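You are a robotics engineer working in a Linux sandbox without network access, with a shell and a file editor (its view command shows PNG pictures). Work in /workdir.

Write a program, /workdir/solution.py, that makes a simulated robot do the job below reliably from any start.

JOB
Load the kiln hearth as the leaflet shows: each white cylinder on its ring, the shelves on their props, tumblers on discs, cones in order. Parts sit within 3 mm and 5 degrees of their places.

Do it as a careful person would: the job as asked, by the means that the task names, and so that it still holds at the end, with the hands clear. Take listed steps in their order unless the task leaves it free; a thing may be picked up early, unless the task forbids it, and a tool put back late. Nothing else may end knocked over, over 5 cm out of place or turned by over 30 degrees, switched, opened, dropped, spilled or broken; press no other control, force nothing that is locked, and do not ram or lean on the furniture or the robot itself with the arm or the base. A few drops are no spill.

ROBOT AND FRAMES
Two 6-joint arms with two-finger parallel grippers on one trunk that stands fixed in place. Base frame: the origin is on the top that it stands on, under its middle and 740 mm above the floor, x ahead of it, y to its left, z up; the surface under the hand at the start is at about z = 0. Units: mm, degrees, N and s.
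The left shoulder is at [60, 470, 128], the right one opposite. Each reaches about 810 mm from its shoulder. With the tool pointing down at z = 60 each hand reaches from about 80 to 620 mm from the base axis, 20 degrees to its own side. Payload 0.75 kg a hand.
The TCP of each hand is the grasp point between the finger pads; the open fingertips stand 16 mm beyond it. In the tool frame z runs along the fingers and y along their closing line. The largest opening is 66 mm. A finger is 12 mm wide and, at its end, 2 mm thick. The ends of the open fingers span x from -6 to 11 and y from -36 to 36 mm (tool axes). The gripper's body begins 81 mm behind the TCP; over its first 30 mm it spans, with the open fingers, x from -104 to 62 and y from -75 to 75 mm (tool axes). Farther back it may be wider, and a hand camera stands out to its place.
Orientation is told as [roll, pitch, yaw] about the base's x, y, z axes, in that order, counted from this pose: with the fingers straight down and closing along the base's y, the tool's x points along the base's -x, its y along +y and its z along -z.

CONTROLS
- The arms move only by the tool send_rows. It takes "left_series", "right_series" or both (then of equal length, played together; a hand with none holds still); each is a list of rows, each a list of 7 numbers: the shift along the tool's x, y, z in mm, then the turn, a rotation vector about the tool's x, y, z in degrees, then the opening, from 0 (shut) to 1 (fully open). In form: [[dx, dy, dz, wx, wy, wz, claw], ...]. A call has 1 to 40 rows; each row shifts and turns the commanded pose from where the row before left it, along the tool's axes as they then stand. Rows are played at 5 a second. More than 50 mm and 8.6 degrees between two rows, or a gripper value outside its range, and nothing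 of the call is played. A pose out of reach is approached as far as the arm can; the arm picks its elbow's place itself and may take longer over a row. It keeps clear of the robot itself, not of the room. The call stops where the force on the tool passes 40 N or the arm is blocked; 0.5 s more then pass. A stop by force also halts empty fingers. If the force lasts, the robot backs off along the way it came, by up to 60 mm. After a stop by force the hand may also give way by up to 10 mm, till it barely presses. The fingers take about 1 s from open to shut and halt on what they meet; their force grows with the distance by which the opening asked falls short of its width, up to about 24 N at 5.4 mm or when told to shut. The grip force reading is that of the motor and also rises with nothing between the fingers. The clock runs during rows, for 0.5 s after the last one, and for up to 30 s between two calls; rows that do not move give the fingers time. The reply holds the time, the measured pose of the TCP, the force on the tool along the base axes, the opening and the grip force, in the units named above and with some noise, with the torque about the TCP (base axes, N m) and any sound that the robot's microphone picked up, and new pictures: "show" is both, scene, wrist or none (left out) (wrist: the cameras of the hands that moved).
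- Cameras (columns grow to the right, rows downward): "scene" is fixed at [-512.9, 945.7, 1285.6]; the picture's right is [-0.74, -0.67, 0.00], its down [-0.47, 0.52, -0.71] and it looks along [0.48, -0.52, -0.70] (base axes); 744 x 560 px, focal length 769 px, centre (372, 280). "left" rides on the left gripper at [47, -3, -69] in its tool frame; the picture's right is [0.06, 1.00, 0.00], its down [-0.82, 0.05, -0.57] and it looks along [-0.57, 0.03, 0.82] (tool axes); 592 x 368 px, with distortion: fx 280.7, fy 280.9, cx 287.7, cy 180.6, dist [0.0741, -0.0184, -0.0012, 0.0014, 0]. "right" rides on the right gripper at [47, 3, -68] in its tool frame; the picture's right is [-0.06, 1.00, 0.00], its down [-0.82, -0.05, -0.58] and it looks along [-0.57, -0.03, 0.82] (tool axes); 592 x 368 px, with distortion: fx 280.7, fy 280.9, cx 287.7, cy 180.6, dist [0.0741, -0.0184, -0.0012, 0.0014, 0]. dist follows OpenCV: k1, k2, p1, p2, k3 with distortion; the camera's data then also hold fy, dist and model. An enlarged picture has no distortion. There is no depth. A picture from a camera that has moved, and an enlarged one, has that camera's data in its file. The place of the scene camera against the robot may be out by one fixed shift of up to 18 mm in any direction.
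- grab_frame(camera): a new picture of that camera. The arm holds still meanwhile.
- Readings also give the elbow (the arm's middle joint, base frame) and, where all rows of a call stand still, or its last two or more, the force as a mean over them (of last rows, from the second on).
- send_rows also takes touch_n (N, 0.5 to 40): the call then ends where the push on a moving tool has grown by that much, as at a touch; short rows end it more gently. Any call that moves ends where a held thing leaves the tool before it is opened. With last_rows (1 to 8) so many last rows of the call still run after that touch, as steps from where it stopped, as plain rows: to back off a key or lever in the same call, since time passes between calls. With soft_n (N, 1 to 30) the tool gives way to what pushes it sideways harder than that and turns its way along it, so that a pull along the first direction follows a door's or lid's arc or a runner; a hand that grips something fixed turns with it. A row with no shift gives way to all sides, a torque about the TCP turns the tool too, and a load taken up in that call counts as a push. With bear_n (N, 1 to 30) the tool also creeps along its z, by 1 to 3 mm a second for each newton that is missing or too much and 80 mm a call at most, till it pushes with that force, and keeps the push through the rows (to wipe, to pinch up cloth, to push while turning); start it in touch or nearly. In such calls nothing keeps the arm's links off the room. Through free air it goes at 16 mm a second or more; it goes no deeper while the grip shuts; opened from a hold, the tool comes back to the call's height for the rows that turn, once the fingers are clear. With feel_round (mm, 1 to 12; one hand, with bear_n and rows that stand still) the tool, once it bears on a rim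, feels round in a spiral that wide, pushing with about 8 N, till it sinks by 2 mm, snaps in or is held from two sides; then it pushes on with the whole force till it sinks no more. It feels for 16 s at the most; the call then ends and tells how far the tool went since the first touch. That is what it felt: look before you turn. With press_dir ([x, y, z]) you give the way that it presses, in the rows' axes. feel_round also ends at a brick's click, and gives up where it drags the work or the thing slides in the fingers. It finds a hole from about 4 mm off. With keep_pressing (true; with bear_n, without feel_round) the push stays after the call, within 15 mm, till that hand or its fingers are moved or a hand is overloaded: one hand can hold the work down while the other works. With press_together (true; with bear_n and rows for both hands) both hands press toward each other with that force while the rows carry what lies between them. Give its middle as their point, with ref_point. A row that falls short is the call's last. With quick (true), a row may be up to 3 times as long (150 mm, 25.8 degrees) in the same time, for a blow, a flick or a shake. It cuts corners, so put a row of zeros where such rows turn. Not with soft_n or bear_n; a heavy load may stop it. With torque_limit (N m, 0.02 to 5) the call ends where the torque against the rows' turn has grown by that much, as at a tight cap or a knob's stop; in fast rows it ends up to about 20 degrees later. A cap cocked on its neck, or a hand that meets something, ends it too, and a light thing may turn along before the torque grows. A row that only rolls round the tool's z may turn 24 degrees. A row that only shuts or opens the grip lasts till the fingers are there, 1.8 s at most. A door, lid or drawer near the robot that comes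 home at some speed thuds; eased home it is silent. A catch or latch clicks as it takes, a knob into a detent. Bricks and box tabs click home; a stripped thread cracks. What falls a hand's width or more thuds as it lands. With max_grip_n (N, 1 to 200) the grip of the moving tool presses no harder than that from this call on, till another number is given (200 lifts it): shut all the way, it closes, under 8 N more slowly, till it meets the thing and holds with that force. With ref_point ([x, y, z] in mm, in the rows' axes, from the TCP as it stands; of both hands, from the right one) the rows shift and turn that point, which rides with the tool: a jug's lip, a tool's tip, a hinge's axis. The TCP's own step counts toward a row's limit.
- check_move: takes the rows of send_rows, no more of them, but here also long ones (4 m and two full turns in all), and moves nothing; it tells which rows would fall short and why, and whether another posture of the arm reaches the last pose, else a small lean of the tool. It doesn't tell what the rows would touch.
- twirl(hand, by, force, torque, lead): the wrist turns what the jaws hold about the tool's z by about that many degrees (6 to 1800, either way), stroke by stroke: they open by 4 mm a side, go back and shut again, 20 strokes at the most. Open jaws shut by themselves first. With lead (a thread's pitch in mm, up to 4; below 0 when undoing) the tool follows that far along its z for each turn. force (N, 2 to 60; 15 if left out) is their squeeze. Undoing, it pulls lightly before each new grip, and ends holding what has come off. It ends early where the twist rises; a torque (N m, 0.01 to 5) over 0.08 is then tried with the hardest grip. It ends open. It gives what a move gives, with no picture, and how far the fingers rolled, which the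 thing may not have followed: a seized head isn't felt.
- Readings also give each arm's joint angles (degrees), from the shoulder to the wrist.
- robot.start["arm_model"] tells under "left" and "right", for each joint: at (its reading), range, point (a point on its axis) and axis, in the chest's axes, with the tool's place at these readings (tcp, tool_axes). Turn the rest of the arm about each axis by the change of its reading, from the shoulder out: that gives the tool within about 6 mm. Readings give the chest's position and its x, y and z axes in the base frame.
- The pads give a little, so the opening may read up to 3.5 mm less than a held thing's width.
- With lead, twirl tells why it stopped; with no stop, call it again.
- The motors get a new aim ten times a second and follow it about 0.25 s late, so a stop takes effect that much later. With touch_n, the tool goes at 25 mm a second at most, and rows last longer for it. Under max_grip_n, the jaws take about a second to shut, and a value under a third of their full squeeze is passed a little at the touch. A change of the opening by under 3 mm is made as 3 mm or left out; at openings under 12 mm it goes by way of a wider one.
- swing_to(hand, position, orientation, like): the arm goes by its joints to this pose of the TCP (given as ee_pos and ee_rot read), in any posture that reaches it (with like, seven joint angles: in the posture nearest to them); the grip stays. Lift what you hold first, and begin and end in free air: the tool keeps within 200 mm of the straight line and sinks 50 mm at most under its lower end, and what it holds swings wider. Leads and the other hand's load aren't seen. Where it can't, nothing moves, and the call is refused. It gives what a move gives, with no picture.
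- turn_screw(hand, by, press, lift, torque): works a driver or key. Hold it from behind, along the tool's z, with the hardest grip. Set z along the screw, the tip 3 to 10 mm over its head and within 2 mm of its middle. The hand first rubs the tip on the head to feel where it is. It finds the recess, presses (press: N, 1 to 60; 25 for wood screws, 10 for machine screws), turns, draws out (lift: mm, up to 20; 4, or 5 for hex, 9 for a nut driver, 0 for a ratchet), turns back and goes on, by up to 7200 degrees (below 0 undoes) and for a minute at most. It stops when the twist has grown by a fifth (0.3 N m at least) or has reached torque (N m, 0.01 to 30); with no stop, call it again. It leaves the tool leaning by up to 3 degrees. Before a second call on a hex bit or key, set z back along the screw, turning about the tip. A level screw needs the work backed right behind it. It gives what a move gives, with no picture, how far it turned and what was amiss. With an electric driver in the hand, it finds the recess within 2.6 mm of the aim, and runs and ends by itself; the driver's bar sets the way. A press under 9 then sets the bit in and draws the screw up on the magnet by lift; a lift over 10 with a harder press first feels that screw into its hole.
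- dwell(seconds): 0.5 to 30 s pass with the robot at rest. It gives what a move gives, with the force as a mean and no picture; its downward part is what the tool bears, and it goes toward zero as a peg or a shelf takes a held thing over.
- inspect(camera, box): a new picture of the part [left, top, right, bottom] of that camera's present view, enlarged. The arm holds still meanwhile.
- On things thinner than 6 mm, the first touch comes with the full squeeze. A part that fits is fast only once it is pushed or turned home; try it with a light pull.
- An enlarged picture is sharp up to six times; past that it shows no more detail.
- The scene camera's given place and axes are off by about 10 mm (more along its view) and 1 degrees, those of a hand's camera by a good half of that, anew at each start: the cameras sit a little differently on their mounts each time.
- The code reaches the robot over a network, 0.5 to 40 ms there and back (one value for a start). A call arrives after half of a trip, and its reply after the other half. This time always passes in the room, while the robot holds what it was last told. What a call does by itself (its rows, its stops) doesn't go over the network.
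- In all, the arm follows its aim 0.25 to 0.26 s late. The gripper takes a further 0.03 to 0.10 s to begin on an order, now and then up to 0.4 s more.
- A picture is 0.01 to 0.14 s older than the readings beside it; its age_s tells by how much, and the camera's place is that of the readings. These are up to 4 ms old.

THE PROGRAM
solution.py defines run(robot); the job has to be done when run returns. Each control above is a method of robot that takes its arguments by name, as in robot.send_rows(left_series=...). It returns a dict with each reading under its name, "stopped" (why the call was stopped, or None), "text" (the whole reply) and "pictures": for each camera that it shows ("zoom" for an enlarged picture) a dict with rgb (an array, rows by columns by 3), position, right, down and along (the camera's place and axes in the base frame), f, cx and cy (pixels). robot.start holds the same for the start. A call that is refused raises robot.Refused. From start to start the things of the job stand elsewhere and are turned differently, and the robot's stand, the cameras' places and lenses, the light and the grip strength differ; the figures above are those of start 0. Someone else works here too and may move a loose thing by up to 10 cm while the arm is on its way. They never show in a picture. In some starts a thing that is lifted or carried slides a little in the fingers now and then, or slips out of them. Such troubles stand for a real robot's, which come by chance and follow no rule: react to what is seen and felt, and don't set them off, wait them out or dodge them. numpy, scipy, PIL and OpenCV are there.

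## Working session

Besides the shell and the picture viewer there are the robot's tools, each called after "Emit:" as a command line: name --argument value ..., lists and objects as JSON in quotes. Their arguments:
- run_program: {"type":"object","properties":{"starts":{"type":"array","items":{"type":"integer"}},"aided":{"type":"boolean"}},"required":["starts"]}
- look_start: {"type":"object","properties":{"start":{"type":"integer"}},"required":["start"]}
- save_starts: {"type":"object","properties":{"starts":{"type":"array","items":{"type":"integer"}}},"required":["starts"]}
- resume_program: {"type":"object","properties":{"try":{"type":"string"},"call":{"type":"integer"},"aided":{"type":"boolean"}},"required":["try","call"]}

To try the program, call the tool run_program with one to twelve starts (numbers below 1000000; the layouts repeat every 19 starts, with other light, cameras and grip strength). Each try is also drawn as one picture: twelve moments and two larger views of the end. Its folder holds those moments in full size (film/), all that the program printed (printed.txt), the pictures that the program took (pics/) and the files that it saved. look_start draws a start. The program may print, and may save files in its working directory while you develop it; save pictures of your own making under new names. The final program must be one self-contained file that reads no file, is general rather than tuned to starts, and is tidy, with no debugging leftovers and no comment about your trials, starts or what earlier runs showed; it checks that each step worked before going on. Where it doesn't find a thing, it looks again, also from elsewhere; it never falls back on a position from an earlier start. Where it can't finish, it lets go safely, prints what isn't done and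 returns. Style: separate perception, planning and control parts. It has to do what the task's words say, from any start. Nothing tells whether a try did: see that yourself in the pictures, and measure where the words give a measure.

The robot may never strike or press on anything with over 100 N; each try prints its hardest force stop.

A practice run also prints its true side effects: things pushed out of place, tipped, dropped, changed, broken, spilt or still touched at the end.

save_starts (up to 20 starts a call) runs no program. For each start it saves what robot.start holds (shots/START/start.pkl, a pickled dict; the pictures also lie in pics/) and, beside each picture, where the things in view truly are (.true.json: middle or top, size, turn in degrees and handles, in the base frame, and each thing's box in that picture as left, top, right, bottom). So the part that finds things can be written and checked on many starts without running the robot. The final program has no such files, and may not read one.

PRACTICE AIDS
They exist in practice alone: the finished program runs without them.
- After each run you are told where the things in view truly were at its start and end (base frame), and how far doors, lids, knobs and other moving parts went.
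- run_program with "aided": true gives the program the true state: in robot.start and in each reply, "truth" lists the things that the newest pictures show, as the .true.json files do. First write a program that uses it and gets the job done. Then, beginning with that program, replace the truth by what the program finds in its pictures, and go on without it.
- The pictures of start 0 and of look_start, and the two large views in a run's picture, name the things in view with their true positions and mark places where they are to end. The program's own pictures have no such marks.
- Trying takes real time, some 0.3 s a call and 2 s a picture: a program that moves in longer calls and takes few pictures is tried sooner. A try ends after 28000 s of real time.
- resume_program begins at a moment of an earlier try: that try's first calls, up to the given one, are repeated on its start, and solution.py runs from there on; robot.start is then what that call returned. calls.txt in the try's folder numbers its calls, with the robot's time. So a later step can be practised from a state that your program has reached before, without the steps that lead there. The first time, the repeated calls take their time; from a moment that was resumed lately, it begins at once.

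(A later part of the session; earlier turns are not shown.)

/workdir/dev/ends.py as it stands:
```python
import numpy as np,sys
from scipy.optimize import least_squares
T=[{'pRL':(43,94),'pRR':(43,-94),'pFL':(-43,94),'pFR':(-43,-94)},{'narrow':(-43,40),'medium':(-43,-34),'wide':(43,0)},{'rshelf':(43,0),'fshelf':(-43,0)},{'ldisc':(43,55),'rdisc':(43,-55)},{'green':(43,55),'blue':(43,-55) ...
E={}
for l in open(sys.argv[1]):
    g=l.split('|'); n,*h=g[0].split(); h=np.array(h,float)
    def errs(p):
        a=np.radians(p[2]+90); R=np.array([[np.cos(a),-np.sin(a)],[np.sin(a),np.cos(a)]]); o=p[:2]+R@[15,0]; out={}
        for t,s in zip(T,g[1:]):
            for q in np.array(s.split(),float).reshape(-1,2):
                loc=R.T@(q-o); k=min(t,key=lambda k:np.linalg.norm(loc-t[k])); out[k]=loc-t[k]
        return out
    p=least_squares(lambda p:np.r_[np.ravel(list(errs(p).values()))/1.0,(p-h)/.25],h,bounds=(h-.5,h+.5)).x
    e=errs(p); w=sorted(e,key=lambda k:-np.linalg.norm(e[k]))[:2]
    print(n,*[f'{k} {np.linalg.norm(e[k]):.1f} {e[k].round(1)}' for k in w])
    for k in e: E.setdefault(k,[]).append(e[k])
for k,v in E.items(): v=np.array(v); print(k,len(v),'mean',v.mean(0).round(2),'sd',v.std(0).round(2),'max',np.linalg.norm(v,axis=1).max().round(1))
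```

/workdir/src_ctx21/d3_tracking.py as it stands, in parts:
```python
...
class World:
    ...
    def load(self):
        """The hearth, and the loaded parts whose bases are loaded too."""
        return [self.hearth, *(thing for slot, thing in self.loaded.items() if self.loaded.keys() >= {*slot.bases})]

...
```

Emit:
run_program --starts '[461,444,445,446,447,448,449,450,451,452,453,454]'

```text
start 461: the program ran to its end; ended at 1633 s after 1390 calls; force stops 0; side effects: none; picture: runs/074_start461/film.png
truly, at the start (base frame, mm): kiln hearth middle [340.0, 27.0, 23.0], turned -92.0 degrees; shelf prop middle [168.0, 243.0, 13.0], turned -117.0 degrees; shelf prop middle [272.0, 420.0, 47.0], turned 76.0 degrees; shelf prop middle [198.0, 537.0, 38.0], turned 162.0 degrees; shelf prop middle [298.0, 225.0, 47.0], turned 4.0 degrees; narrow porcelain cylinder middle [163.0, -167.0, 18.0], turned 88.0 degrees; medium porcelain cylinder middle [638.0, -259.0, 27.0], turned -88.0 degrees; wide porcelain cylinder middle [390.0, -154.0, 33.0], turned 0.0 degrees; kiln shelf middle [462.0, 325.0, 22.0], turned -90.0 degrees; firing disc middle [288.0, -216.0, 13.0], turned 31.0 degrees; dipped tumbler middle [567.0, -250.0, 26.0], turned -62.0 degrees; kiln shelf middle [372.0, 325.0, 22.0], turned -90.0 degrees; firing disc middle [442.0, -352.0, 13.0], turned 57.0 degrees; dipped tumbler middle [382.0, -262.0, 35.0], turned -90.0 degrees; cone plaque middle [96.0, -194.0, 7.0], turned -119.0 degrees; witness cone middle [411.0, -207.0, 39.0], turned 145.0 degrees
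truly, at the end (base frame, mm): kiln hearth middle [340.0, 27.0, 23.0], turned -92.0 degrees; shelf prop middle [315.0, 122.0, 79.0], turned 88.0 degrees; shelf prop middle [394.0, -68.0, 79.0], turned 88.0 degrees; shelf prop middle [401.0, 119.0, 79.0], turned 88.0 degrees; shelf prop middle [309.0, -66.0, 79.0], turned 88.0 degrees; narrow porcelain cylinder middle [314.0, 68.0, 76.0], turned -91.0 degrees; medium porcelain cylinder middle [310.0, -6.0, 73.0], turned -30.0 degrees; wide porcelain cylinder middle [398.0, 25.0, 70.0], turned -30.0 degrees; kiln shelf middle [312.0, 29.0, 121.0], turned -92.0 degrees; firing disc middle [396.0, -28.0, 130.0], turned -46.0 degrees; dipped tumbler middle [398.0, 80.0, 160.0], turned -92.0 degrees; kiln shelf middle [398.0, 26.0, 121.0], turned -92.0 degrees; firing disc middle [400.0, 80.0, 130.0], turned 67.0 degrees; dipped tumbler middle [395.0, -29.0, 160.0], turned -17.0 degrees; cone plaque middle [312.0, 69.0, 133.0], turned -92.0 degrees; witness cone middle [311.0, 101.0, 161.0], turned 148.0 degrees
The hearth is loaded as the leaflet shows.

start 444: the program ran to its end; ended at 1201 s after 1036 calls; force stops 0; side effects: none; picture: runs/074_start444/film.png
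truly, at the start (base frame, mm): kiln hearth middle [355.0, -70.0, 23.0], turned -90.0 degrees; shelf prop middle [250.0, 106.0, 47.0], turned -59.0 degrees; shelf prop middle [136.0, 301.0, 38.0], turned -54.0 degrees; shelf prop middle [198.0, 40.0, 38.0], turned -113.0 degrees; shelf prop middle [166.0, 202.0, 38.0], turned 55.0 degrees; narrow porcelain cylinder middle [479.0, -431.0, 39.0], turned -69.0 degrees; medium porcelain cylinder middle [372.0, -298.0, 36.0], turned 89.0 degrees; wide porcelain cylinder middle [451.0, -316.0, 33.0], turned -160.0 degrees; kiln shelf middle [462.0, 225.0, 22.0], turned -90.0 degrees; firing disc middle [305.0, -277.0, 13.0], turned -90.0 degrees; dipped tumbler middle [386.0, -578.0, 26.0], turned -178.0 degrees; kiln shelf middle [372.0, 225.0, 22.0], turned -90.0 degrees; firing disc middle [306.0, -499.0, 12.0], turned -76.0 degrees; dipped tumbler middle [382.0, -362.0, 35.0], turned -90.0 degrees; cone plaque middle [242.0, -287.0, 16.0], turned -90.0 degrees; witness cone middle [101.0, -260.0, 30.0], turned -148.0 degrees
truly, at the end (base frame, mm): kiln hearth middle [355.0, -70.0, 23.0], turned -90.0 degrees; shelf prop middle [326.0, -164.0, 79.0], turned -90.0 degrees; shelf prop middle [413.0, 24.0, 79.0], turned 90.0 degrees; shelf prop middle [414.0, -164.0, 79.0], turned 90.0 degrees; shelf prop middle [327.0, 24.0, 79.0], turned -90.0 degrees; narrow porcelain cylinder middle [327.0, -30.0, 76.0], turned -82.0 degrees; medium porcelain cylinder middle [326.0, -105.0, 73.0], turned 149.0 degrees; wide porcelain cylinder middle [413.0, -70.0, 70.0], turned -134.0 degrees; kiln shelf middle [414.0, -71.0, 121.0], turned -90.0 degrees; firing disc middle [414.0, -16.0, 130.0], turned -150.0 degrees; dipped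 tumbler middle [413.0, -15.0, 160.0], turned -6.0 degrees; kiln shelf middle [328.0, -71.0, 121.0], turned -90.0 degrees; firing disc middle [414.0, -126.0, 130.0], turned 37.0 degrees; dipped tumbler middle [414.0, -125.0, 160.0], turned -12.0 degrees; cone plaque middle [327.0, -30.0, 133.0], turned -90.0 degrees; witness cone middle [326.0, 2.0, 161.0], turned 150.0 degrees
The hearth is loaded as the leaflet shows.

start 445: the program ran to its end; ended at 1089 s after 928 calls; force stops 0; side effects: none; picture: runs/074_start445/film.png
truly, at the start (base frame, mm): kiln hearth middle [340.0, 35.0, 23.0], turned -83.0 degrees; shelf prop middle [241.0, 437.0, 47.0], turned -30.0 degrees; shelf prop middle [174.0, 187.0, 38.0], turned -178.0 degrees; shelf prop middle [646.0, 315.0, 38.0], turned -113.0 degrees; shelf prop middle [265.0, 302.0, 47.0], turned 127.0 degrees; narrow porcelain cylinder middle [350.0, -451.0, 30.0], turned -74.0 degrees; medium porcelain cylinder middle [574.0, -344.0, 27.0], turned 8.0 degrees; wide porcelain cylinder middle [450.0, -230.0, 33.0], turned 83.0 degrees; kiln shelf middle [462.0, 325.0, 22.0], turned -90.0 degrees; firing disc middle [600.0, -263.0, 4.0], turned 39.0 degrees; dipped tumbler middle [413.0, -152.0, 35.0], turned 58.0 degrees; kiln shelf middle [372.0, 325.0, 22.0], turned -90.0 degrees; firing disc middle [287.0, -343.0, 13.0], turned -56.0 degrees; dipped tumbler middle [382.0, -262.0, 35.0], turned -90.0 degrees; cone plaque middle [227.0, -508.0, 7.0], turned -95.0 degrees; witness cone middle [227.0, -207.0, 39.0], turned 91.0 degrees
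truly, at the end (base frame, mm): kiln hearth middle [340.0, 35.0, 23.0], turned -83.0 degrees; shelf prop middle [409.0, -51.0, 79.0], turned 97.0 degrees; shelf prop middle [386.0, 136.0, 79.0], turned 97.0 degrees; shelf prop middle [300.0, 125.0, 79.0], turned 97.0 degrees; shelf prop middle [324.0, -61.0, 79.0], turned -83.0 degrees; narrow porcelain cylinder middle [307.0, 71.0, 76.0], turned -76.0 degrees; medium porcelain cylinder middle [317.0, -3.0, 73.0], turned 45.0 degrees; wide porcelain cylinder middle [397.0, 42.0, 70.0], turned 30.0 degrees; kiln shelf middle [313.0, 30.0, 121.0], turned 97.0 degrees; firing disc middle [405.0, -12.0, 130.0], turned 63.0 degrees; dipped tumbler middle [391.0, 97.0, 160.0], turned 3.0 degrees; kiln shelf middle [398.0, 43.0, 121.0], turned -83.0 degrees; firing disc middle [391.0, 96.0, 130.0], turned -140.0 degrees; dipped tumbler middle [404.0, -12.0, 160.0], turned -132.0 degrees; cone plaque middle [307.0, 70.0, 133.0], turned -83.0 degrees; witness cone middle [301.0, 106.0, 161.0], turned 36.0 degrees
The hearth is loaded as the leaflet shows.

start 446: the program ran to its end; ended at 1149 s after 1020 calls; force stops 0; side effects: none; picture: runs/074_start446/film.png
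truly, at the start (base frame, mm): kiln hearth middle [338.0, -56.0, 23.0], turned -93.0 degrees; shelf prop middle [169.0, 60.0, 38.0], turned -34.0 degrees; shelf prop middle [157.0, 323.0, 38.0], turned 31.0 degrees; shelf prop middle [272.0, 137.0, 47.0], turned -69.0 degrees; shelf prop middle [296.0, 266.0, 47.0], turned -156.0 degrees; narrow porcelain cylinder middle [447.0, -311.0, 39.0], turned -59.0 degrees; medium porcelain cylinder middle [301.0, -288.0, 36.0], turned 24.0 degrees; wide porcelain cylinder middle [370.0, -521.0, 29.0], turned 91.0 degrees; kiln shelf middle [462.0, 225.0, 22.0], turned -90.0 degrees; firing disc middle [113.0, -300.0, 4.0], turned -39.0 degrees; dipped tumbler middle [563.0, -334.0, 26.0], turned -41.0 degrees; kiln shelf middle [372.0, 225.0, 22.0], turned -90.0 degrees; firing disc middle [305.0, -362.0, 13.0], turned -90.0 degrees; dipped tumbler middle [382.0, -362.0, 35.0], turned -90.0 degrees; cone plaque middle [249.0, -579.0, 7.0], turned 156.0 degrees; witness cone middle [459.0, -462.0, 39.0], turned 24.0 degrees
truly, at the end (base frame, mm): kiln hearth middle [338.0, -56.0, 23.0], turned -93.0 degrees; shelf prop middle [391.0, -152.0, 79.0], turned -93.0 degrees; shelf prop middle [314.0, 39.0, 79.0], turned -93.0 degrees; shelf prop middle [400.0, 35.0, 79.0], turned 87.0 degrees; shelf prop middle [306.0, -148.0, 79.0], turned -93.0 degrees; narrow porcelain cylinder middle [312.0, -15.0, 76.0], turned -77.0 degrees; medium porcelain cylinder middle [308.0, -89.0, 73.0], turned 54.0 degrees; wide porcelain cylinder middle [395.0, -59.0, 70.0], turned -161.0 degrees; kiln shelf middle [395.0, -60.0, 121.0], turned -93.0 degrees; firing disc middle [392.0, -115.0, 130.0], turned -142.0 degrees; dipped tumbler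 middle [398.0, -4.0, 160.0], turned -28.0 degrees; kiln shelf middle [310.0, -55.0, 121.0], turned -93.0 degrees; firing disc middle [398.0, -5.0, 130.0], turned 0.0 degrees; dipped tumbler middle [391.0, -115.0, 160.0], turned -106.0 degrees; cone plaque middle [311.0, -14.0, 133.0], turned -94.0 degrees; witness cone middle [312.0, 22.0, 161.0], turned 26.0 degrees
The hearth is loaded as the leaflet shows.

start 447: the program ran to its end; ended at 1312 s after 1089 calls; force stops 0; side effects: none; picture: runs/074_start447/film.png
truly, at the start (base frame, mm): kiln hearth middle [343.0, 90.0, 23.0], turned -92.0 degrees; shelf prop middle [239.0, 598.0, 38.0], turned -9.0 degrees; shelf prop middle [142.0, 357.0, 38.0], turned 80.0 degrees; shelf prop middle [296.0, 253.0, 47.0], turned -86.0 degrees; shelf prop middle [200.0, 126.0, 38.0], turned 173.0 degrees; narrow porcelain cylinder middle [300.0, -294.0, 39.0], turned -6.0 degrees; medium porcelain cylinder middle [174.0, -356.0, 27.0], turned 143.0 degrees; wide porcelain cylinder middle [414.0, -390.0, 24.0], turned -5.0 degrees; kiln shelf middle [462.0, 375.0, 22.0], turned -90.0 degrees; firing disc middle [99.0, -184.0, 4.0], turned 47.0 degrees; dipped tumbler middle [456.0, -211.0, 35.0], turned -26.0 degrees; kiln shelf middle [372.0, 375.0, 22.0], turned -90.0 degrees; firing disc middle [252.0, -385.0, 4.0], turned -86.0 degrees; dipped tumbler middle [382.0, -212.0, 35.0], turned -90.0 degrees; cone plaque middle [242.0, -137.0, 16.0], turned -90.0 degrees; witness cone middle [367.0, -59.0, 27.0], turned -176.0 degrees
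truly, at the end (base frame, mm): kiln hearth middle [343.0, 90.0, 23.0], turned -92.0 degrees; shelf prop middle [398.0, -6.0, 79.0], turned 88.0 degrees; shelf prop middle [318.0, 185.0, 79.0], turned -92.0 degrees; shelf prop middle [312.0, -3.0, 79.0], turned 88.0 degrees; shelf prop middle [404.0, 181.0, 79.0], turned 88.0 degrees; narrow porcelain cylinder middle [316.0, 129.0, 76.0], turned -38.0 degrees; medium porcelain cylinder middle [314.0, 58.0, 73.0], turned -9.0 degrees; wide porcelain cylinder middle [401.0, 88.0, 70.0], turned -88.0 degrees; kiln shelf middle [316.0, 91.0, 121.0], turned -91.0 degrees; firing disc middle [400.0, 33.0, 130.0], turned -21.0 degrees; dipped tumbler middle [402.0, 143.0, 160.0], turned -60.0 degrees; kiln shelf middle [402.0, 88.0, 121.0], turned 88.0 degrees; firing disc middle [403.0, 143.0, 130.0], turned -48.0 degrees; dipped tumbler middle [401.0, 34.0, 160.0], turned 163.0 degrees; cone plaque middle [316.0, 131.0, 133.0], turned -92.0 degrees; witness cone middle [317.0, 163.0, 161.0], turned 148.0 degrees
The hearth is loaded as the leaflet shows.

start 448: the program ran to its end; ended at 1088 s after 936 calls; force stops 0; side effects: none; picture: runs/074_start448/film.png
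truly, at the start (base frame, mm): kiln hearth middle [345.0, -85.0, 23.0], turned -92.0 degrees; shelf prop middle [249.0, 106.0, 47.0], turned -128.0 degrees; shelf prop middle [291.0, 279.0, 47.0], turned -81.0 degrees; shelf prop middle [165.0, 296.0, 38.0], turned -163.0 degrees; shelf prop middle [241.0, 189.0, 47.0], turned 28.0 degrees; narrow porcelain cylinder middle [201.0, -290.0, 39.0], turned -112.0 degrees; medium porcelain cylinder middle [500.0, -426.0, 32.0], turned -171.0 degrees; wide porcelain cylinder middle [443.0, -283.0, 33.0], turned -91.0 degrees; kiln shelf middle [462.0, 225.0, 22.0], turned -90.0 degrees; firing disc middle [283.0, -276.0, 13.0], turned -91.0 degrees; dipped tumbler middle [360.0, -278.0, 35.0], turned -91.0 degrees; kiln shelf middle [372.0, 225.0, 22.0], turned -90.0 degrees; firing disc middle [389.0, -495.0, 13.0], turned -174.0 degrees; dipped tumbler middle [358.0, -363.0, 35.0], turned -91.0 degrees; cone plaque middle [319.0, -451.0, 16.0], turned 106.0 degrees; witness cone middle [242.0, -356.0, 39.0], turned -97.0 degrees
truly, at the end (base frame, mm): kiln hearth middle [345.0, -85.0, 23.0], turned -92.0 degrees; shelf prop middle [400.0, -180.0, 79.0], turned 88.0 degrees; shelf prop middle [407.0, 6.0, 79.0], turned 88.0 degrees; shelf prop middle [321.0, 9.0, 79.0], turned -92.0 degrees; shelf prop middle [314.0, -178.0, 79.0], turned -92.0 degrees; narrow porcelain cylinder middle [319.0, -44.0, 76.0], turned 169.0 degrees; medium porcelain cylinder middle [314.0, -119.0, 73.0], turned -126.0 degrees; wide porcelain cylinder middle [403.0, -88.0, 70.0], turned -80.0 degrees; kiln shelf middle [403.0, -88.0, 121.0], turned -92.0 degrees; firing disc middle [402.0, -143.0, 130.0], turned -89.0 degrees;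 dipped tumbler middle [406.0, -32.0, 160.0], turned 144.0 degrees; kiln shelf middle [318.0, -84.0, 121.0], turned -92.0 degrees; firing disc middle [405.0, -33.0, 130.0], turned 20.0 degrees; dipped tumbler middle [401.0, -144.0, 160.0], turned -12.0 degrees; cone plaque middle [319.0, -46.0, 133.0], turned -92.0 degrees; witness cone middle [318.0, -14.0, 161.0], turned 148.0 degrees
The hearth is loaded as the leaflet shows.

start 449: the program ran to its end; ended at 1255 s after 1033 calls; force stops 0; side effects: none; picture: runs/074_start449/film.png
truly, at the start (base frame, mm): kiln hearth middle [341.0, 12.0, 23.0], turned -91.0 degrees; shelf prop middle [263.0, 452.0, 47.0], turned -45.0 degrees; shelf prop middle [281.0, 296.0, 47.0], turned 73.0 degrees; shelf prop middle [165.0, 154.0, 38.0], turned 52.0 degrees; shelf prop middle [161.0, 369.0, 38.0], turned -140.0 degrees; narrow porcelain cylinder middle [405.0, -358.0, 39.0], turned -171.0 degrees; medium porcelain cylinder middle [443.0, -238.0, 36.0], turned 168.0 degrees; wide porcelain cylinder middle [562.0, -410.0, 24.0], turned 110.0 degrees; kiln shelf middle [462.0, 325.0, 22.0], turned -90.0 degrees; firing disc middle [524.0, -260.0, 9.0], turned -96.0 degrees; dipped tumbler middle [196.0, -249.0, 30.0], turned 104.0 degrees; kiln shelf middle [372.0, 325.0, 22.0], turned -90.0 degrees; firing disc middle [283.0, -189.0, 13.0], turned -9.0 degrees; dipped tumbler middle [382.0, -262.0, 35.0], turned -90.0 degrees; cone plaque middle [92.0, -244.0, 7.0], turned -83.0 degrees; witness cone middle [170.0, -175.0, 2.0], turned 103.0 degrees
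truly, at the end (base frame, mm): kiln hearth middle [341.0, 12.0, 23.0], turned -91.0 degrees; shelf prop middle [397.0, -84.0, 79.0], turned 89.0 degrees; shelf prop middle [311.0, -81.0, 79.0], turned 89.0 degrees; shelf prop middle [316.0, 106.0, 79.0], turned 89.0 degrees; shelf prop middle [402.0, 104.0, 79.0], turned 89.0 degrees; narrow porcelain cylinder middle [314.0, 51.0, 76.0], turned 158.0 degrees; medium porcelain cylinder middle [311.0, -22.0, 73.0], turned 123.0 degrees; wide porcelain cylinder middle [399.0, 10.0, 70.0], turned 155.0 degrees; kiln shelf middle [313.0, 12.0, 121.0], turned -91.0 degrees; firing disc middle [400.0, 66.0, 130.0], turned -94.0 degrees; dipped tumbler middle [400.0, 66.0, 160.0], turned 1.0 degrees; kiln shelf middle [399.0, 10.0, 121.0], turned -91.0 degrees; firing disc middle [397.0, -44.0, 130.0], turned -119.0 degrees; dipped tumbler middle [397.0, -44.0, 160.0], turned -121.0 degrees; cone plaque middle [313.0, 52.0, 133.0], turned -91.0 degrees; witness cone middle [317.0, 87.0, 161.0], turned -92.0 degrees
The hearth is loaded as the leaflet shows.

start 450: the program ran to its end; ended at 1376 s after 1168 calls; force stops 0; side effects: none; picture: runs/074_start450/film.png
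truly, at the start (base frame, mm): kiln hearth middle [357.0, -67.0, 23.0], turned -84.0 degrees; shelf prop middle [309.0, 335.0, 47.0], turned -15.0 degrees; shelf prop middle [163.0, 355.0, 38.0], turned 111.0 degrees; shelf prop middle [178.0, 176.0, 38.0], turned -135.0 degrees; shelf prop middle [300.0, 207.0, 47.0], turned -30.0 degrees; narrow porcelain cylinder middle [298.0, -469.0, 39.0], turned 37.0 degrees; medium porcelain cylinder middle [283.0, -568.0, 27.0], turned -97.0 degrees; wide porcelain cylinder middle [601.0, -494.0, 24.0], turned -56.0 degrees; kiln shelf middle [462.0, 225.0, 22.0], turned -90.0 degrees; firing disc middle [315.0, -338.0, 13.0], turned 82.0 degrees; dipped tumbler middle [626.0, -351.0, 26.0], turned -3.0 degrees; kiln shelf middle [372.0, 225.0, 22.0], turned -90.0 degrees; firing disc middle [502.0, -583.0, 4.0], turned -155.0 degrees; dipped tumbler middle [382.0, -362.0, 35.0], turned -90.0 degrees; cone plaque middle [200.0, -306.0, 13.0], turned -65.0 degrees; witness cone middle [84.0, -278.0, 30.0], turned -49.0 degrees
truly, at the end (base frame, mm): kiln hearth middle [357.0, -67.0, 23.0], turned -84.0 degrees; shelf prop middle [404.0, 33.0, 79.0], turned 96.0 degrees; shelf prop middle [320.0, 23.0, 79.0], turned -83.0 degrees; shelf prop middle [340.0, -163.0, 79.0], turned -84.0 degrees; shelf prop middle [425.0, -153.0, 79.0], turned -84.0 degrees; narrow porcelain cylinder middle [326.0, -29.0, 76.0], turned -53.0 degrees; medium porcelain cylinder middle [334.0, -103.0, 73.0], turned -22.0 degrees; wide porcelain cylinder middle [415.0, -60.0, 70.0], turned -8.0 degrees; kiln shelf middle [415.0, -61.0, 121.0], turned -84.0 degrees; firing disc middle [409.0, -7.0, 130.0], turned -122.0 degrees; dipped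 tumbler middle [408.0, -6.0, 160.0], turned 43.0 degrees; kiln shelf middle [330.0, -70.0, 121.0], turned -84.0 degrees; firing disc middle [420.0, -115.0, 130.0], turned -91.0 degrees; dipped tumbler middle [420.0, -115.0, 160.0], turned -113.0 degrees; cone plaque middle [326.0, -31.0, 133.0], turned -84.0 degrees; witness cone middle [321.0, 0.0, 161.0], turned 156.0 degrees
The hearth is loaded as the leaflet shows.

start 451: the program ran to its end; ended at 1191 s after 1048 calls; force stops 0; side effects: none; picture: runs/074_start451/film.png
truly, at the start (base frame, mm): kiln hearth middle [354.0, 37.0, 23.0], turned -90.0 degrees; shelf prop middle [200.0, 269.0, 44.0], turned 116.0 degrees; shelf prop middle [183.0, 375.0, 38.0], turned -77.0 degrees; shelf prop middle [159.0, 196.0, 38.0], turned 100.0 degrees; shelf prop middle [290.0, 351.0, 47.0], turned 174.0 degrees; narrow porcelain cylinder middle [499.0, -442.0, 30.0], turned -65.0 degrees; medium porcelain cylinder middle [465.0, -350.0, 36.0], turned -90.0 degrees; wide porcelain cylinder middle [314.0, -266.0, 33.0], turned -77.0 degrees; kiln shelf middle [462.0, 325.0, 22.0], turned -90.0 degrees; firing disc middle [463.0, -274.0, 13.0], turned 86.0 degrees; dipped tumbler middle [382.0, -177.0, 35.0], turned -90.0 degrees; kiln shelf middle [372.0, 325.0, 22.0], turned -90.0 degrees; firing disc middle [369.0, -421.0, 4.0], turned 74.0 degrees; dipped tumbler middle [382.0, -262.0, 35.0], turned -90.0 degrees; cone plaque middle [185.0, -328.0, 12.0], turned 114.0 degrees; witness cone middle [88.0, -187.0, 30.0], turned 152.0 degrees
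truly, at the end (base frame, mm): kiln hearth middle [354.0, 37.0, 23.0], turned -90.0 degrees; shelf prop middle [326.0, 131.0, 79.0], turned 90.0 degrees; shelf prop middle [326.0, -57.0, 79.0], turned 90.0 degrees; shelf prop middle [413.0, 130.0, 79.0], turned -90.0 degrees; shelf prop middle [412.0, -58.0, 79.0], turned -90.0 degrees; narrow porcelain cylinder middle [326.0, 75.0, 76.0], turned -35.0 degrees; medium porcelain cylinder middle [326.0, 2.0, 73.0], turned -104.0 degrees; wide porcelain cylinder middle [412.0, 36.0, 70.0], turned 160.0 degrees; kiln shelf middle [327.0, 37.0, 121.0], turned -90.0 degrees; firing disc middle [412.0, -18.0, 130.0], turned 29.0 degrees; dipped tumbler middle [413.0, 91.0, 160.0], turned -176.0 degrees; kiln shelf middle [413.0, 36.0, 121.0], turned -90.0 degrees; firing disc middle [412.0, 92.0, 130.0], turned 52.0 degrees; dipped tumbler middle [412.0, -18.0, 160.0], turned -151.0 degrees; cone plaque middle [327.0, 76.0, 133.0], turned -91.0 degrees; witness cone middle [326.0, 112.0, 161.0], turned 28.0 degrees
The hearth is loaded as the leaflet shows.

start 452: the program ran to its end; ended at 1140 s after 959 calls; force stops 0; side effects: none; picture: runs/074_start452/film.png
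truly, at the start (base frame, mm): kiln hearth middle [325.0, 43.0, 23.0], turned -90.0 degrees; shelf prop middle [293.0, 446.0, 47.0], turned -63.0 degrees; shelf prop middle [159.0, 281.0, 38.0], turned -17.0 degrees; shelf prop middle [227.0, 517.0, 38.0], turned -48.0 degrees; shelf prop middle [262.0, 255.0, 47.0], turned 39.0 degrees; narrow porcelain cylinder middle [633.0, -401.0, 30.0], turned 141.0 degrees; medium porcelain cylinder middle [421.0, -337.0, 36.0], turned 114.0 degrees; wide porcelain cylinder middle [641.0, -291.0, 24.0], turned 166.0 degrees; kiln shelf middle [462.0, 325.0, 22.0], turned -90.0 degrees; firing disc middle [81.0, -189.0, 4.0], turned 58.0 degrees; dipped tumbler middle [283.0, -152.0, 35.0], turned 57.0 degrees; kiln shelf middle [372.0, 325.0, 22.0], turned -90.0 degrees; firing disc middle [521.0, -482.0, 4.0], turned 0.0 degrees; dipped tumbler middle [382.0, -262.0, 35.0], turned -90.0 degrees; cone plaque middle [303.0, -292.0, 16.0], turned -90.0 degrees; witness cone middle [346.0, -389.0, 39.0], turned 58.0 degrees
truly, at the end (base frame, mm): kiln hearth middle [325.0, 43.0, 23.0], turned -90.0 degrees; shelf prop middle [383.0, -52.0, 79.0], turned 89.0 degrees; shelf prop middle [384.0, 137.0, 79.0], turned 89.0 degrees; shelf prop middle [298.0, 136.0, 79.0], turned -90.0 degrees; shelf prop middle [297.0, -50.0, 79.0], turned 89.0 degrees; narrow porcelain cylinder middle [298.0, 83.0, 76.0], turned -163.0 degrees; medium porcelain cylinder middle [297.0, 9.0, 73.0], turned 118.0 degrees; wide porcelain cylinder middle [383.0, 43.0, 70.0], turned -149.0 degrees; kiln shelf middle [299.0, 43.0, 121.0], turned 89.0 degrees; firing disc middle [383.0, -13.0, 130.0], turned -4.0 degrees; dipped tumbler middle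 [136.0, 102.0, 21.0], turned -150.0 degrees; kiln shelf middle [383.0, 43.0, 121.0], turned 90.0 degrees; firing disc middle [384.0, 97.0, 130.0], turned -23.0 degrees; dipped tumbler middle [382.0, -262.0, 35.0], turned -90.0 degrees; cone plaque middle [303.0, -292.0, 16.0], turned -90.0 degrees; witness cone middle [346.0, -389.0, 39.0], turned 58.0 degrees
Stopped: the green tumbler could not be brought to its place.
Not loaded: green tumbler, blue tumbler, plaque, tile, yellow cone, pink cone, purple cone.

start 453: the program ran to its end; ended at 1175 s after 984 calls; force stops 0; side effects: none; picture: runs/074_start453/film.png
truly, at the start (base frame, mm): kiln hearth middle [356.0, 36.0, 23.0], turned -87.0 degrees; shelf prop middle [293.0, 250.0, 47.0], turned -142.0 degrees; shelf prop middle [160.0, 336.0, 38.0], turned 56.0 degrees; shelf prop middle [205.0, 129.0, 38.0], turned 17.0 degrees; shelf prop middle [251.0, 340.0, 47.0], turned 52.0 degrees; narrow porcelain cylinder middle [503.0, -350.0, 39.0], turned -57.0 degrees; medium porcelain cylinder middle [434.0, -411.0, 32.0], turned -85.0 degrees; wide porcelain cylinder middle [490.0, -256.0, 33.0], turned 48.0 degrees; kiln shelf middle [462.0, 325.0, 22.0], turned -90.0 degrees; firing disc middle [94.0, -190.0, 4.0], turned 135.0 degrees; dipped tumbler middle [337.0, -194.0, 35.0], turned -7.0 degrees; kiln shelf middle [372.0, 325.0, 22.0], turned -90.0 degrees; firing disc middle [309.0, -464.0, 4.0], turned 116.0 degrees; dipped tumbler middle [382.0, -262.0, 35.0], turned -90.0 degrees; cone plaque middle [254.0, -215.0, 16.0], turned 86.0 degrees; witness cone middle [192.0, -466.0, 30.0], turned -169.0 degrees
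truly, at the end (base frame, mm): kiln hearth middle [356.0, 36.0, 23.0], turned -87.0 degrees; shelf prop middle [411.0, 132.0, 79.0], turned 92.0 degrees; shelf prop middle [324.0, 129.0, 79.0], turned -87.0 degrees; shelf prop middle [419.0, -55.0, 79.0], turned -87.0 degrees; shelf prop middle [332.0, -59.0, 79.0], turned 93.0 degrees; narrow porcelain cylinder middle [326.0, 75.0, 76.0], turned -28.0 degrees; medium porcelain cylinder middle [330.0, 1.0, 73.0], turned -8.0 degrees; wide porcelain cylinder middle [414.0, 39.0, 70.0], turned 54.0 degrees; kiln shelf middle [329.0, 33.0, 121.0], turned -87.0 degrees; firing disc middle [417.0, -16.0, 130.0], turned 56.0 degrees; dipped tumbler middle [412.0, 94.0, 160.0], turned 10.0 degrees; kiln shelf middle [414.0, 38.0, 121.0], turned -87.0 degrees; firing disc middle [411.0, 94.0, 130.0], turned -68.0 degrees; dipped tumbler middle [417.0, -16.0, 160.0], turned -13.0 degrees; cone plaque middle [327.0, 73.0, 133.0], turned -87.0 degrees; witness cone middle [326.0, 109.0, 161.0], turned 33.0 degrees
The hearth is loaded as the leaflet shows.

start 454: the program ran to its end; ended at 1199 s after 1023 calls; force stops 0; side effects: none; picture: runs/074_start454/film.png
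truly, at the start (base frame, mm): kiln hearth middle [367.0, -66.0, 23.0], turned -93.0 degrees; shelf prop middle [291.0, 233.0, 47.0], turned 117.0 degrees; shelf prop middle [300.0, 156.0, 47.0], turned 27.0 degrees; shelf prop middle [155.0, 307.0, 38.0], turned 151.0 degrees; shelf prop middle [163.0, 69.0, 38.0], turned -32.0 degrees; narrow porcelain cylinder middle [448.0, -559.0, 30.0], turned -48.0 degrees; medium porcelain cylinder middle [220.0, -557.0, 27.0], turned 178.0 degrees; wide porcelain cylinder middle [114.0, -281.0, 24.0], turned 116.0 degrees; kiln shelf middle [462.0, 225.0, 22.0], turned -90.0 degrees; firing disc middle [568.0, -470.0, 4.0], turned 78.0 degrees; dipped tumbler middle [193.0, -389.0, 30.0], turned 172.0 degrees; kiln shelf middle [372.0, 225.0, 22.0], turned -90.0 degrees; firing disc middle [440.0, -272.0, 13.0], turned -155.0 degrees; dipped tumbler middle [382.0, -362.0, 35.0], turned -90.0 degrees; cone plaque middle [268.0, -266.0, 16.0], turned 116.0 degrees; witness cone middle [586.0, -333.0, 30.0], turned -45.0 degrees
truly, at the end (base frame, mm): kiln hearth middle [367.0, -66.0, 23.0], turned -93.0 degrees; shelf prop middle [334.0, -158.0, 79.0], turned 87.0 degrees; shelf prop middle [430.0, 24.0, 79.0], turned -94.0 degrees; shelf prop middle [346.0, 29.0, 79.0], turned -93.0 degrees; shelf prop middle [421.0, -163.0, 79.0], turned -93.0 degrees; narrow porcelain cylinder middle [342.0, -25.0, 76.0], turned 83.0 degrees; medium porcelain cylinder middle [338.0, -98.0, 73.0], turned 130.0 degrees; wide porcelain cylinder middle [425.0, -70.0, 70.0], turned 37.0 degrees; kiln shelf middle [425.0, -69.0, 121.0], turned -93.0 degrees; firing disc middle [422.0, -125.0, 130.0], turned -51.0 degrees; dipped tumbler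 middle [428.0, -15.0, 160.0], turned 62.0 degrees; kiln shelf middle [339.0, -64.0, 121.0], turned -94.0 degrees; firing disc middle [429.0, -16.0, 130.0], turned -174.0 degrees; dipped tumbler middle [422.0, -125.0, 160.0], turned -96.0 degrees; cone plaque middle [342.0, -25.0, 133.0], turned -93.0 degrees; witness cone middle [346.0, 10.0, 161.0], turned -93.0 degrees
The hearth is loaded as the leaflet shows.
```

```bash
cd /workdir; cmp solution.py solution_v073.py && echo "solution.py = v073"; cat > ends.txt <<'E'
461 340 27 -92|315 122 394 -68 401 119 309 -66|314 68 310 -6 398 25|312 29 398 26|396 -28 400 80|398 80 395 -29|312 69
444 355 -70 -90|326 -164 413 24 414 -164 327 24|327 -30 326 -105 413 -70|414 -71 328 -71|414 -16 414 -126|413 -15 414 -125|327 -30
445 340 35 -83|409 -51 386 136 300 125 324 -61|307 71 317 -3 397 42|313 30 398 43|405 -12 391 96|391 97 404 -12|307 70
446 338 -56 -93|391 -152 314 39 400 35 306 -148|312 -15 308 -89 395 -59|395 -60 310 -55|392 -115 398 -5|398 -4 391 -115|311 -14
447 343 90 -92|398 -6 318 185 312 -3 404 181|316 129 314 58 401 88|316 91 402 88|400 33 403 143|402 143 401 34|316 131
448 345 -85 -92|400 -180 407 6 321 9 314 -178|319 -44 314 -119 403 -88|403 -88 318 -84|402 -143 405 -33|406 -32 401 -144|319 -46
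449 341 12 -91|397 -84 311 -81 316 106 402 104|314 51 311 -22 399 10|313 12 399 10|400 66 397 -44|400 66 397 -44|313 52
450 357 -67 -84|404 33 320 23 340 -163 425 -153|326 -29 334 -103 415 -60|415 -61 330 -70|409 -7 420 -115|408 -6 420 -115|326 -31
451 354 37 -90|326 131 326 -57 413 130 412 -58|326 75 326 2 412 36|327 37 413 36|412 -18 412 92|413 91 412 -18|327 76
453 356 36 -87|411 132 324 129 419 -55 332 -59|326 75 330 1 414 39|329 33 414 38|417 -16 411 94|412 94 417 -16|327 73
454 367 -66 -93|334 -158 430 24 346 29 421 -163|342 -25 338 -98 425 -70|425 -69 339 -64|422 -125 429 -16|428 -15 422 -125|342 -25
E
python dev/ends.py ends.txt; cat runs/074_start452/printed.txt; awk '{print $2,$4}' runs/074_start452/calls.txt | tail -3
```

```text
solution.py = v073
461 rdisc 1.7 [-0.   1.7] green 1.6 [-1.6 -0.3]
444 medium 1.4 [-1.1 -0.8] fshelf 1.2 [ 0.9 -0.8]
445 fshelf 1.6 [ 0.6 -1.5] plaque 1.2 [-0.4 -1.1]
446 blue 2.0 [-1.7 -1. ] pFR 1.3 [1.1 0.6]
447 blue 1.9 [1.6 0.9] narrow 1.9 [-0.4 -1.8]
448 medium 2.0 [-1.9 -0.8] plaque 1.8 [ 0.4 -1.7]
449 narrow 1.4 [ 0.2 -1.4] medium 1.3 [-1.2 -0.5]
450 narrow 1.5 [1.1 1. ] plaque 1.3 [ 0.9 -1. ]
451 narrow 1.8 [-0.2 -1.8] plaque 1.1 [ 0.8 -0.8]
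453 fshelf 1.7 [ 0.7 -1.6] plaque 1.7 [ 0.7 -1.5]
454 ldisc 1.6 [ 0.8 -1.4] pFL 1.4 [ 1.4 -0.2]
pFL 11 mean [ 0.2  -0.07] sd [0.61 0.38] max 1.4
pRR 11 mean [0.2  0.33] sd [0.49 0.63] max 1.5
pRL 11 mean [ 0.18 -0.25] sd [0.64 0.47] max 1.6
pFR 11 mean [0.06 0.32] sd [0.58 0.27] max 1.3
narrow 11 mean [ 0.17 -0.35] sd [0.46 0.89] max 1.9
medium 11 mean [-0.25 -0.15] sd [0.84 0.66] max 2.0
wide 11 mean [-0.12 -0.14] sd [0.27 0.39] max 0.7
fshelf 11 mean [ 0.5  -0.25] sd [0.38 0.76] max 1.7
rshelf 11 mean [ 0.23 -0.24] sd [0.47 0.58] max 1.2
rdisc 11 mean [0.1  0.03] sd [0.6  0.72] max 1.7
ldisc 11 mean [ 0.09 -0.41] sd [0.43 0.6 ] max 1.6
green 11 mean [-0.18  0.04] sd [0.73 0.35] max 1.6
blue 11 mean [-0.16  0.03] sd [0.87 0.74] max 2.0
plaque 11 mean [-0.06 -0.46] sd [0.69 0.81] max 1.8
Stopped: the green tumbler could not be brought to its place.
Not loaded: green tumbler, blue tumbler, plaque, tile, yellow cone, pink cone, purple cone.
1138.6 send_rows
1139.4 send_rows
1140.1 send_rows
```

View /workdir/runs/074_start452/film.png

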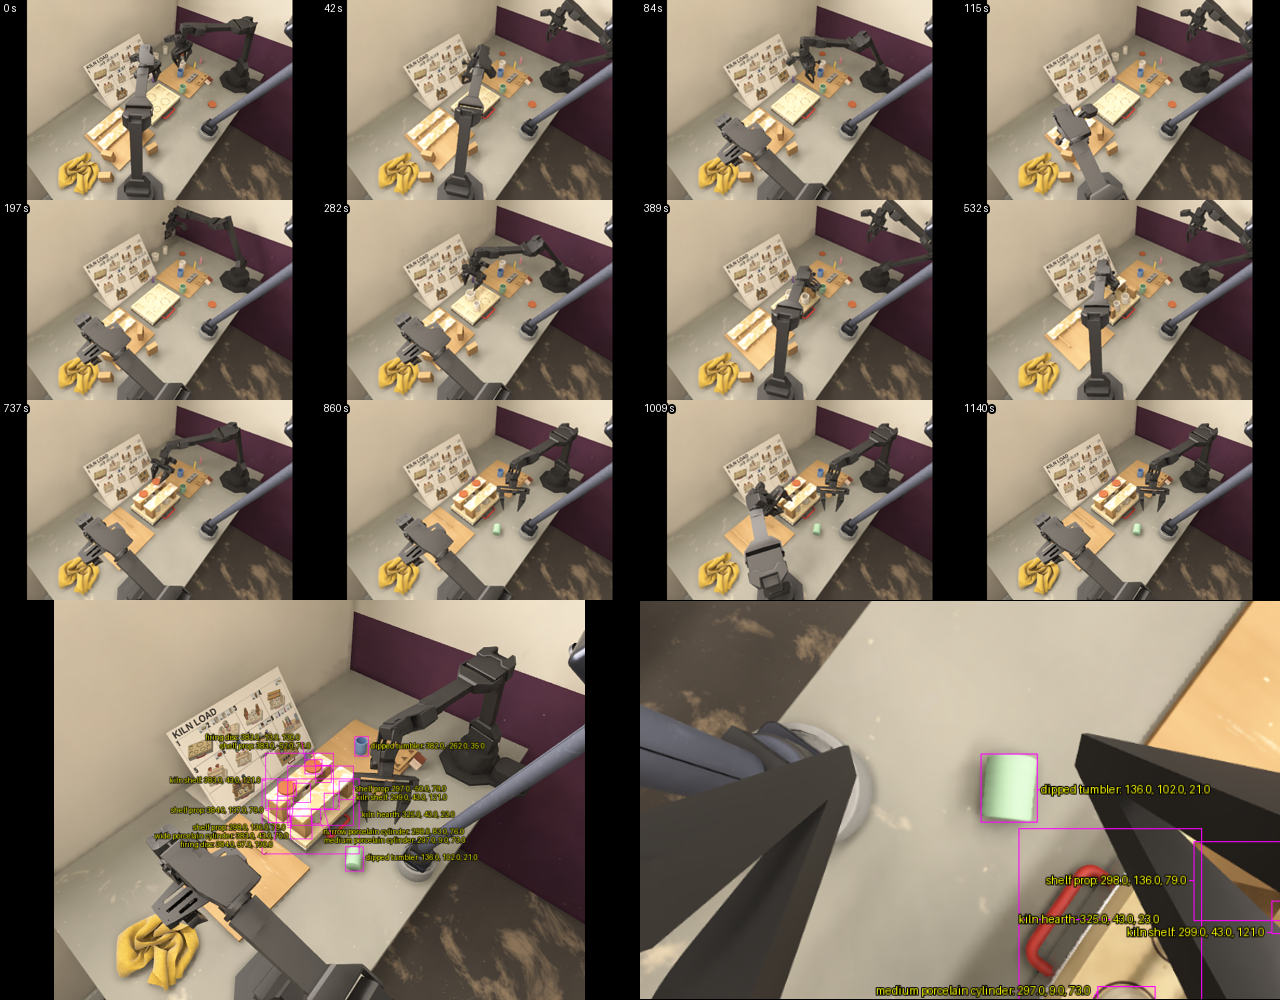

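```bash
cd /workdir; python - <<'E'
import json,glob
last=None
for f in sorted(glob.glob('/workdir/runs/074_start452/pics/*.json'),key=lambda f:int(f.split('/')[-1].split('_')[0])):
    n=int(f.split('/')[-1].split('_')[0])
    if n>=740:
        d=json.load(open(f)); p=d.get('position')
        k=tuple(round(x) for x in p)
        if p[2]<600 and k!=last: print(n,list(k),[round(x,2) for x in d['along']],end=' | '); last=k
E
```

```text
740 [237, 238, 266] [0.39, -0.61, -0.69] | 758 [237, 239, 268] [0.4, -0.61, -0.68] | 797 [239, 239, 266] [0.39, -0.61, -0.69] | 836 [240, 242, 264] [0.4, -0.61, -0.69] | 856 [236, 239, 268] [0.4, -0.61, -0.68] | 895 [237, 240, 264] [0.4, -0.61, -0.69] | 912 [345, 230, 309] [0.01, -0.63, -0.77] | 942 [236, 241, 265] [0.4, -0.61, -0.69] | 961 [233, 239, 268] [0.4, -0.61, -0.68] | 978 [347, 263, 274] [0.02, -0.76, -0.66] | 
```

```bash
cd /workdir; awk '$2>740 && $2<1000 {printf "%s:%s:%s ", $1,$2,substr($4,1,4)}' runs/074_start452/calls.txt | cut -c1-3500; echo; python - <<'E'
import json,glob
last=None
for f in sorted(glob.glob('/workdir/runs/074_start452/pics/*.json'),key=lambda f:int(f.split('/')[-1].split('_')[0])):
    n=int(f.split('/')[-1].split('_')[0])
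    if 660<=n<=800:
        d=json.load(open(f)); p=d.get('position')
        k=tuple(round(x) for x in p)
        if p[2]<600 and k!=last: print(n,list(k),[round(x,2) for x in d['along']],end=' | '); last=k
E
```

```text
625:741.0:send 626:742.1:send 627:743.5:send 628:743.5:insp 629:743.5:insp 630:743.6:insp 631:745.1:send 632:747.7:send 633:747.7:insp 634:747.7:insp 635:747.7:insp 636:752.1:send 637:752.1:insp 638:752.2:insp 639:752.2:insp 640:754.3:send 641:754.3:insp 642:756.9:send 643:756.9:insp 644:758.5:send 645:759.8:send 646:759.8:insp 647:762.5:send 648:762.5:insp 649:771.5:send 650:776.0:send 651:776.0:insp 652:778.2:send 653:779.5:send 654:786.1:send 655:786.1:insp 656:787.8:send 657:787.8:insp 658:787.8:insp 659:790.2:send 660:790.2:insp 661:791.8:send 662:792.9:send 663:794.0:send 664:795.1:send 665:796.2:send 666:797.6:send 667:797.6:insp 668:798.9:send 669:801.5:send 670:801.5:insp 671:807.4:send 672:810.3:send 673:810.3:insp 674:810.3:insp 675:810.3:insp 676:810.4:insp 677:813.7:send 678:817.1:send 679:817.1:insp 680:817.2:insp 681:817.2:insp 682:817.2:insp 683:820.9:send 684:827.4:send 685:828.1:send 686:828.9:send 687:829.7:send 688:830.4:send 689:831.1:send 690:834.1:send 691:834.1:insp 692:834.1:insp 693:834.1:insp 694:834.1:insp 695:837.5:send 696:838.8:send 697:839.5:send 698:840.2:send 699:841.0:send 700:841.8:send 701:842.5:send 702:843.2:send 703:846.6:send 704:847.4:send 705:848.1:send 706:848.9:send 707:849.6:send 708:850.4:send 709:853.3:send 710:853.3:insp 711:853.3:insp 712:853.3:insp 713:853.4:insp 714:856.7:send 715:858.0:send 716:858.7:send 717:859.4:send 718:860.2:send 719:860.9:send 720:861.6:send 721:862.4:send 722:866.8:send 723:867.5:send 724:868.2:send 725:869.0:send 726:873.2:send 727:874.0:send 728:874.7:send 729:875.4:send 730:876.2:send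 731:879.4:send 732:880.1:send 733:880.8:send 734:881.6:send 735:885.7:send 736:886.4:send 737:887.2:send 738:887.9:send 739:888.6:send 740:891.3:send 741:892.5:send 742:893.2:send 743:894.0:send 744:894.7:send 745:895.5:send 746:896.2:send 747:899.1:send 748:899.1:insp 749:899.1:insp 750:899.2:insp 751:899.2:insp 752:902.5:send 753:903.8:send 754:904.5:send 755:905.2:send 756:906.0:send 757:906.8:send 758:907.5:send 759:908.2:send 760:912.6:send 761:913.3:send 762:914.0:send 763:914.8:send 764:918.8:send 765:919.5:send 766:920.3:send 767:921.0:send 768:921.7:send 769:924.9:send 770:925.6:send 771:926.4:send 772:927.1:send 773:931.4:send 774:932.1:send 775:932.9:send 776:933.6:send 777:934.3:send 778:937.0:send 779:937.9:send 780:938.6:send 781:939.4:send 782:940.2:send 783:940.9:send 784:941.6:send 785:944.6:send 786:944.6:insp 787:944.6:insp 788:944.6:insp 789:944.6:insp 790:948.0:send 791:948.7:send 792:949.5:send 793:950.2:send 794:950.9:send 795:951.7:send 796:952.4:send 797:953.2:send 798:956.5:send 799:957.2:send 800:958.0:send 801:958.7:send 802:959.5:send 803:960.2:send 804:963.1:send 805:963.1:insp 806:963.1:insp 807:963.2:insp 808:963.2:insp 809:966.5:send 810:967.3:send 811:968.0:send 812:968.8:send 813:969.6:send 814:970.3:send 815:971.0:send 816:971.8:send 817:976.5:send 818:977.3:send 819:978.0:send 820:978.8:send 821:983.0:send 822:983.8:send 823:984.5:send 824:985.3:send 825:986.0:send 826:989.2:send 827:989.9:send 828:990.6:send 829:991.4:send 830:995.3:send 831:996.0:send 832:996.8:send 833:997.5:send 834:998.3:send 

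660 [388, -9, 267] [-0.01, -0.13, -0.99] | 666 [384, -12, 229] [-0.01, -0.13, -0.99] | 674 [382, -10, 222] [-0.01, -0.11, -0.99] | 679 [384, -8, 278] [-0.0, -0.11, -0.99] | 683 [293, -150, 240] [-0.06, -0.04, -1.0] | 687 [294, -152, 184] [-0.06, -0.04, -1.0] | 689 [294, -152, 134] [-0.06, -0.04, -1.0] | 692 [294, -152, 129] [-0.06, -0.05, -1.0] | 694 [295, -152, 184] [-0.06, -0.05, -1.0] | 698 [372, 92, 315] [0.08, 0.06, -0.99] | 702 [179, 8, 102] [-0.47, 0.88, -0.02] | 704 [176, 7, 80] [-0.48, 0.88, -0.04] | 707 [175, 4, 33] [-0.48, 0.88, -0.05] | 714 [176, 6, 22] [-0.48, 0.87, -0.05] | 717 [164, -1, 78] [-0.48, 0.88, -0.05] | 720 [238, 243, 266] [0.4, -0.61, -0.68] | 727 [181, -136, 272] [0.31, 0.61, -0.72] | 739 [237, 238, 266] [0.39, -0.61, -0.69] | 758 [237, 239, 268] [0.4, -0.61, -0.68] | 797 [239, 239, 266] [0.39, -0.61, -0.69] | 
```

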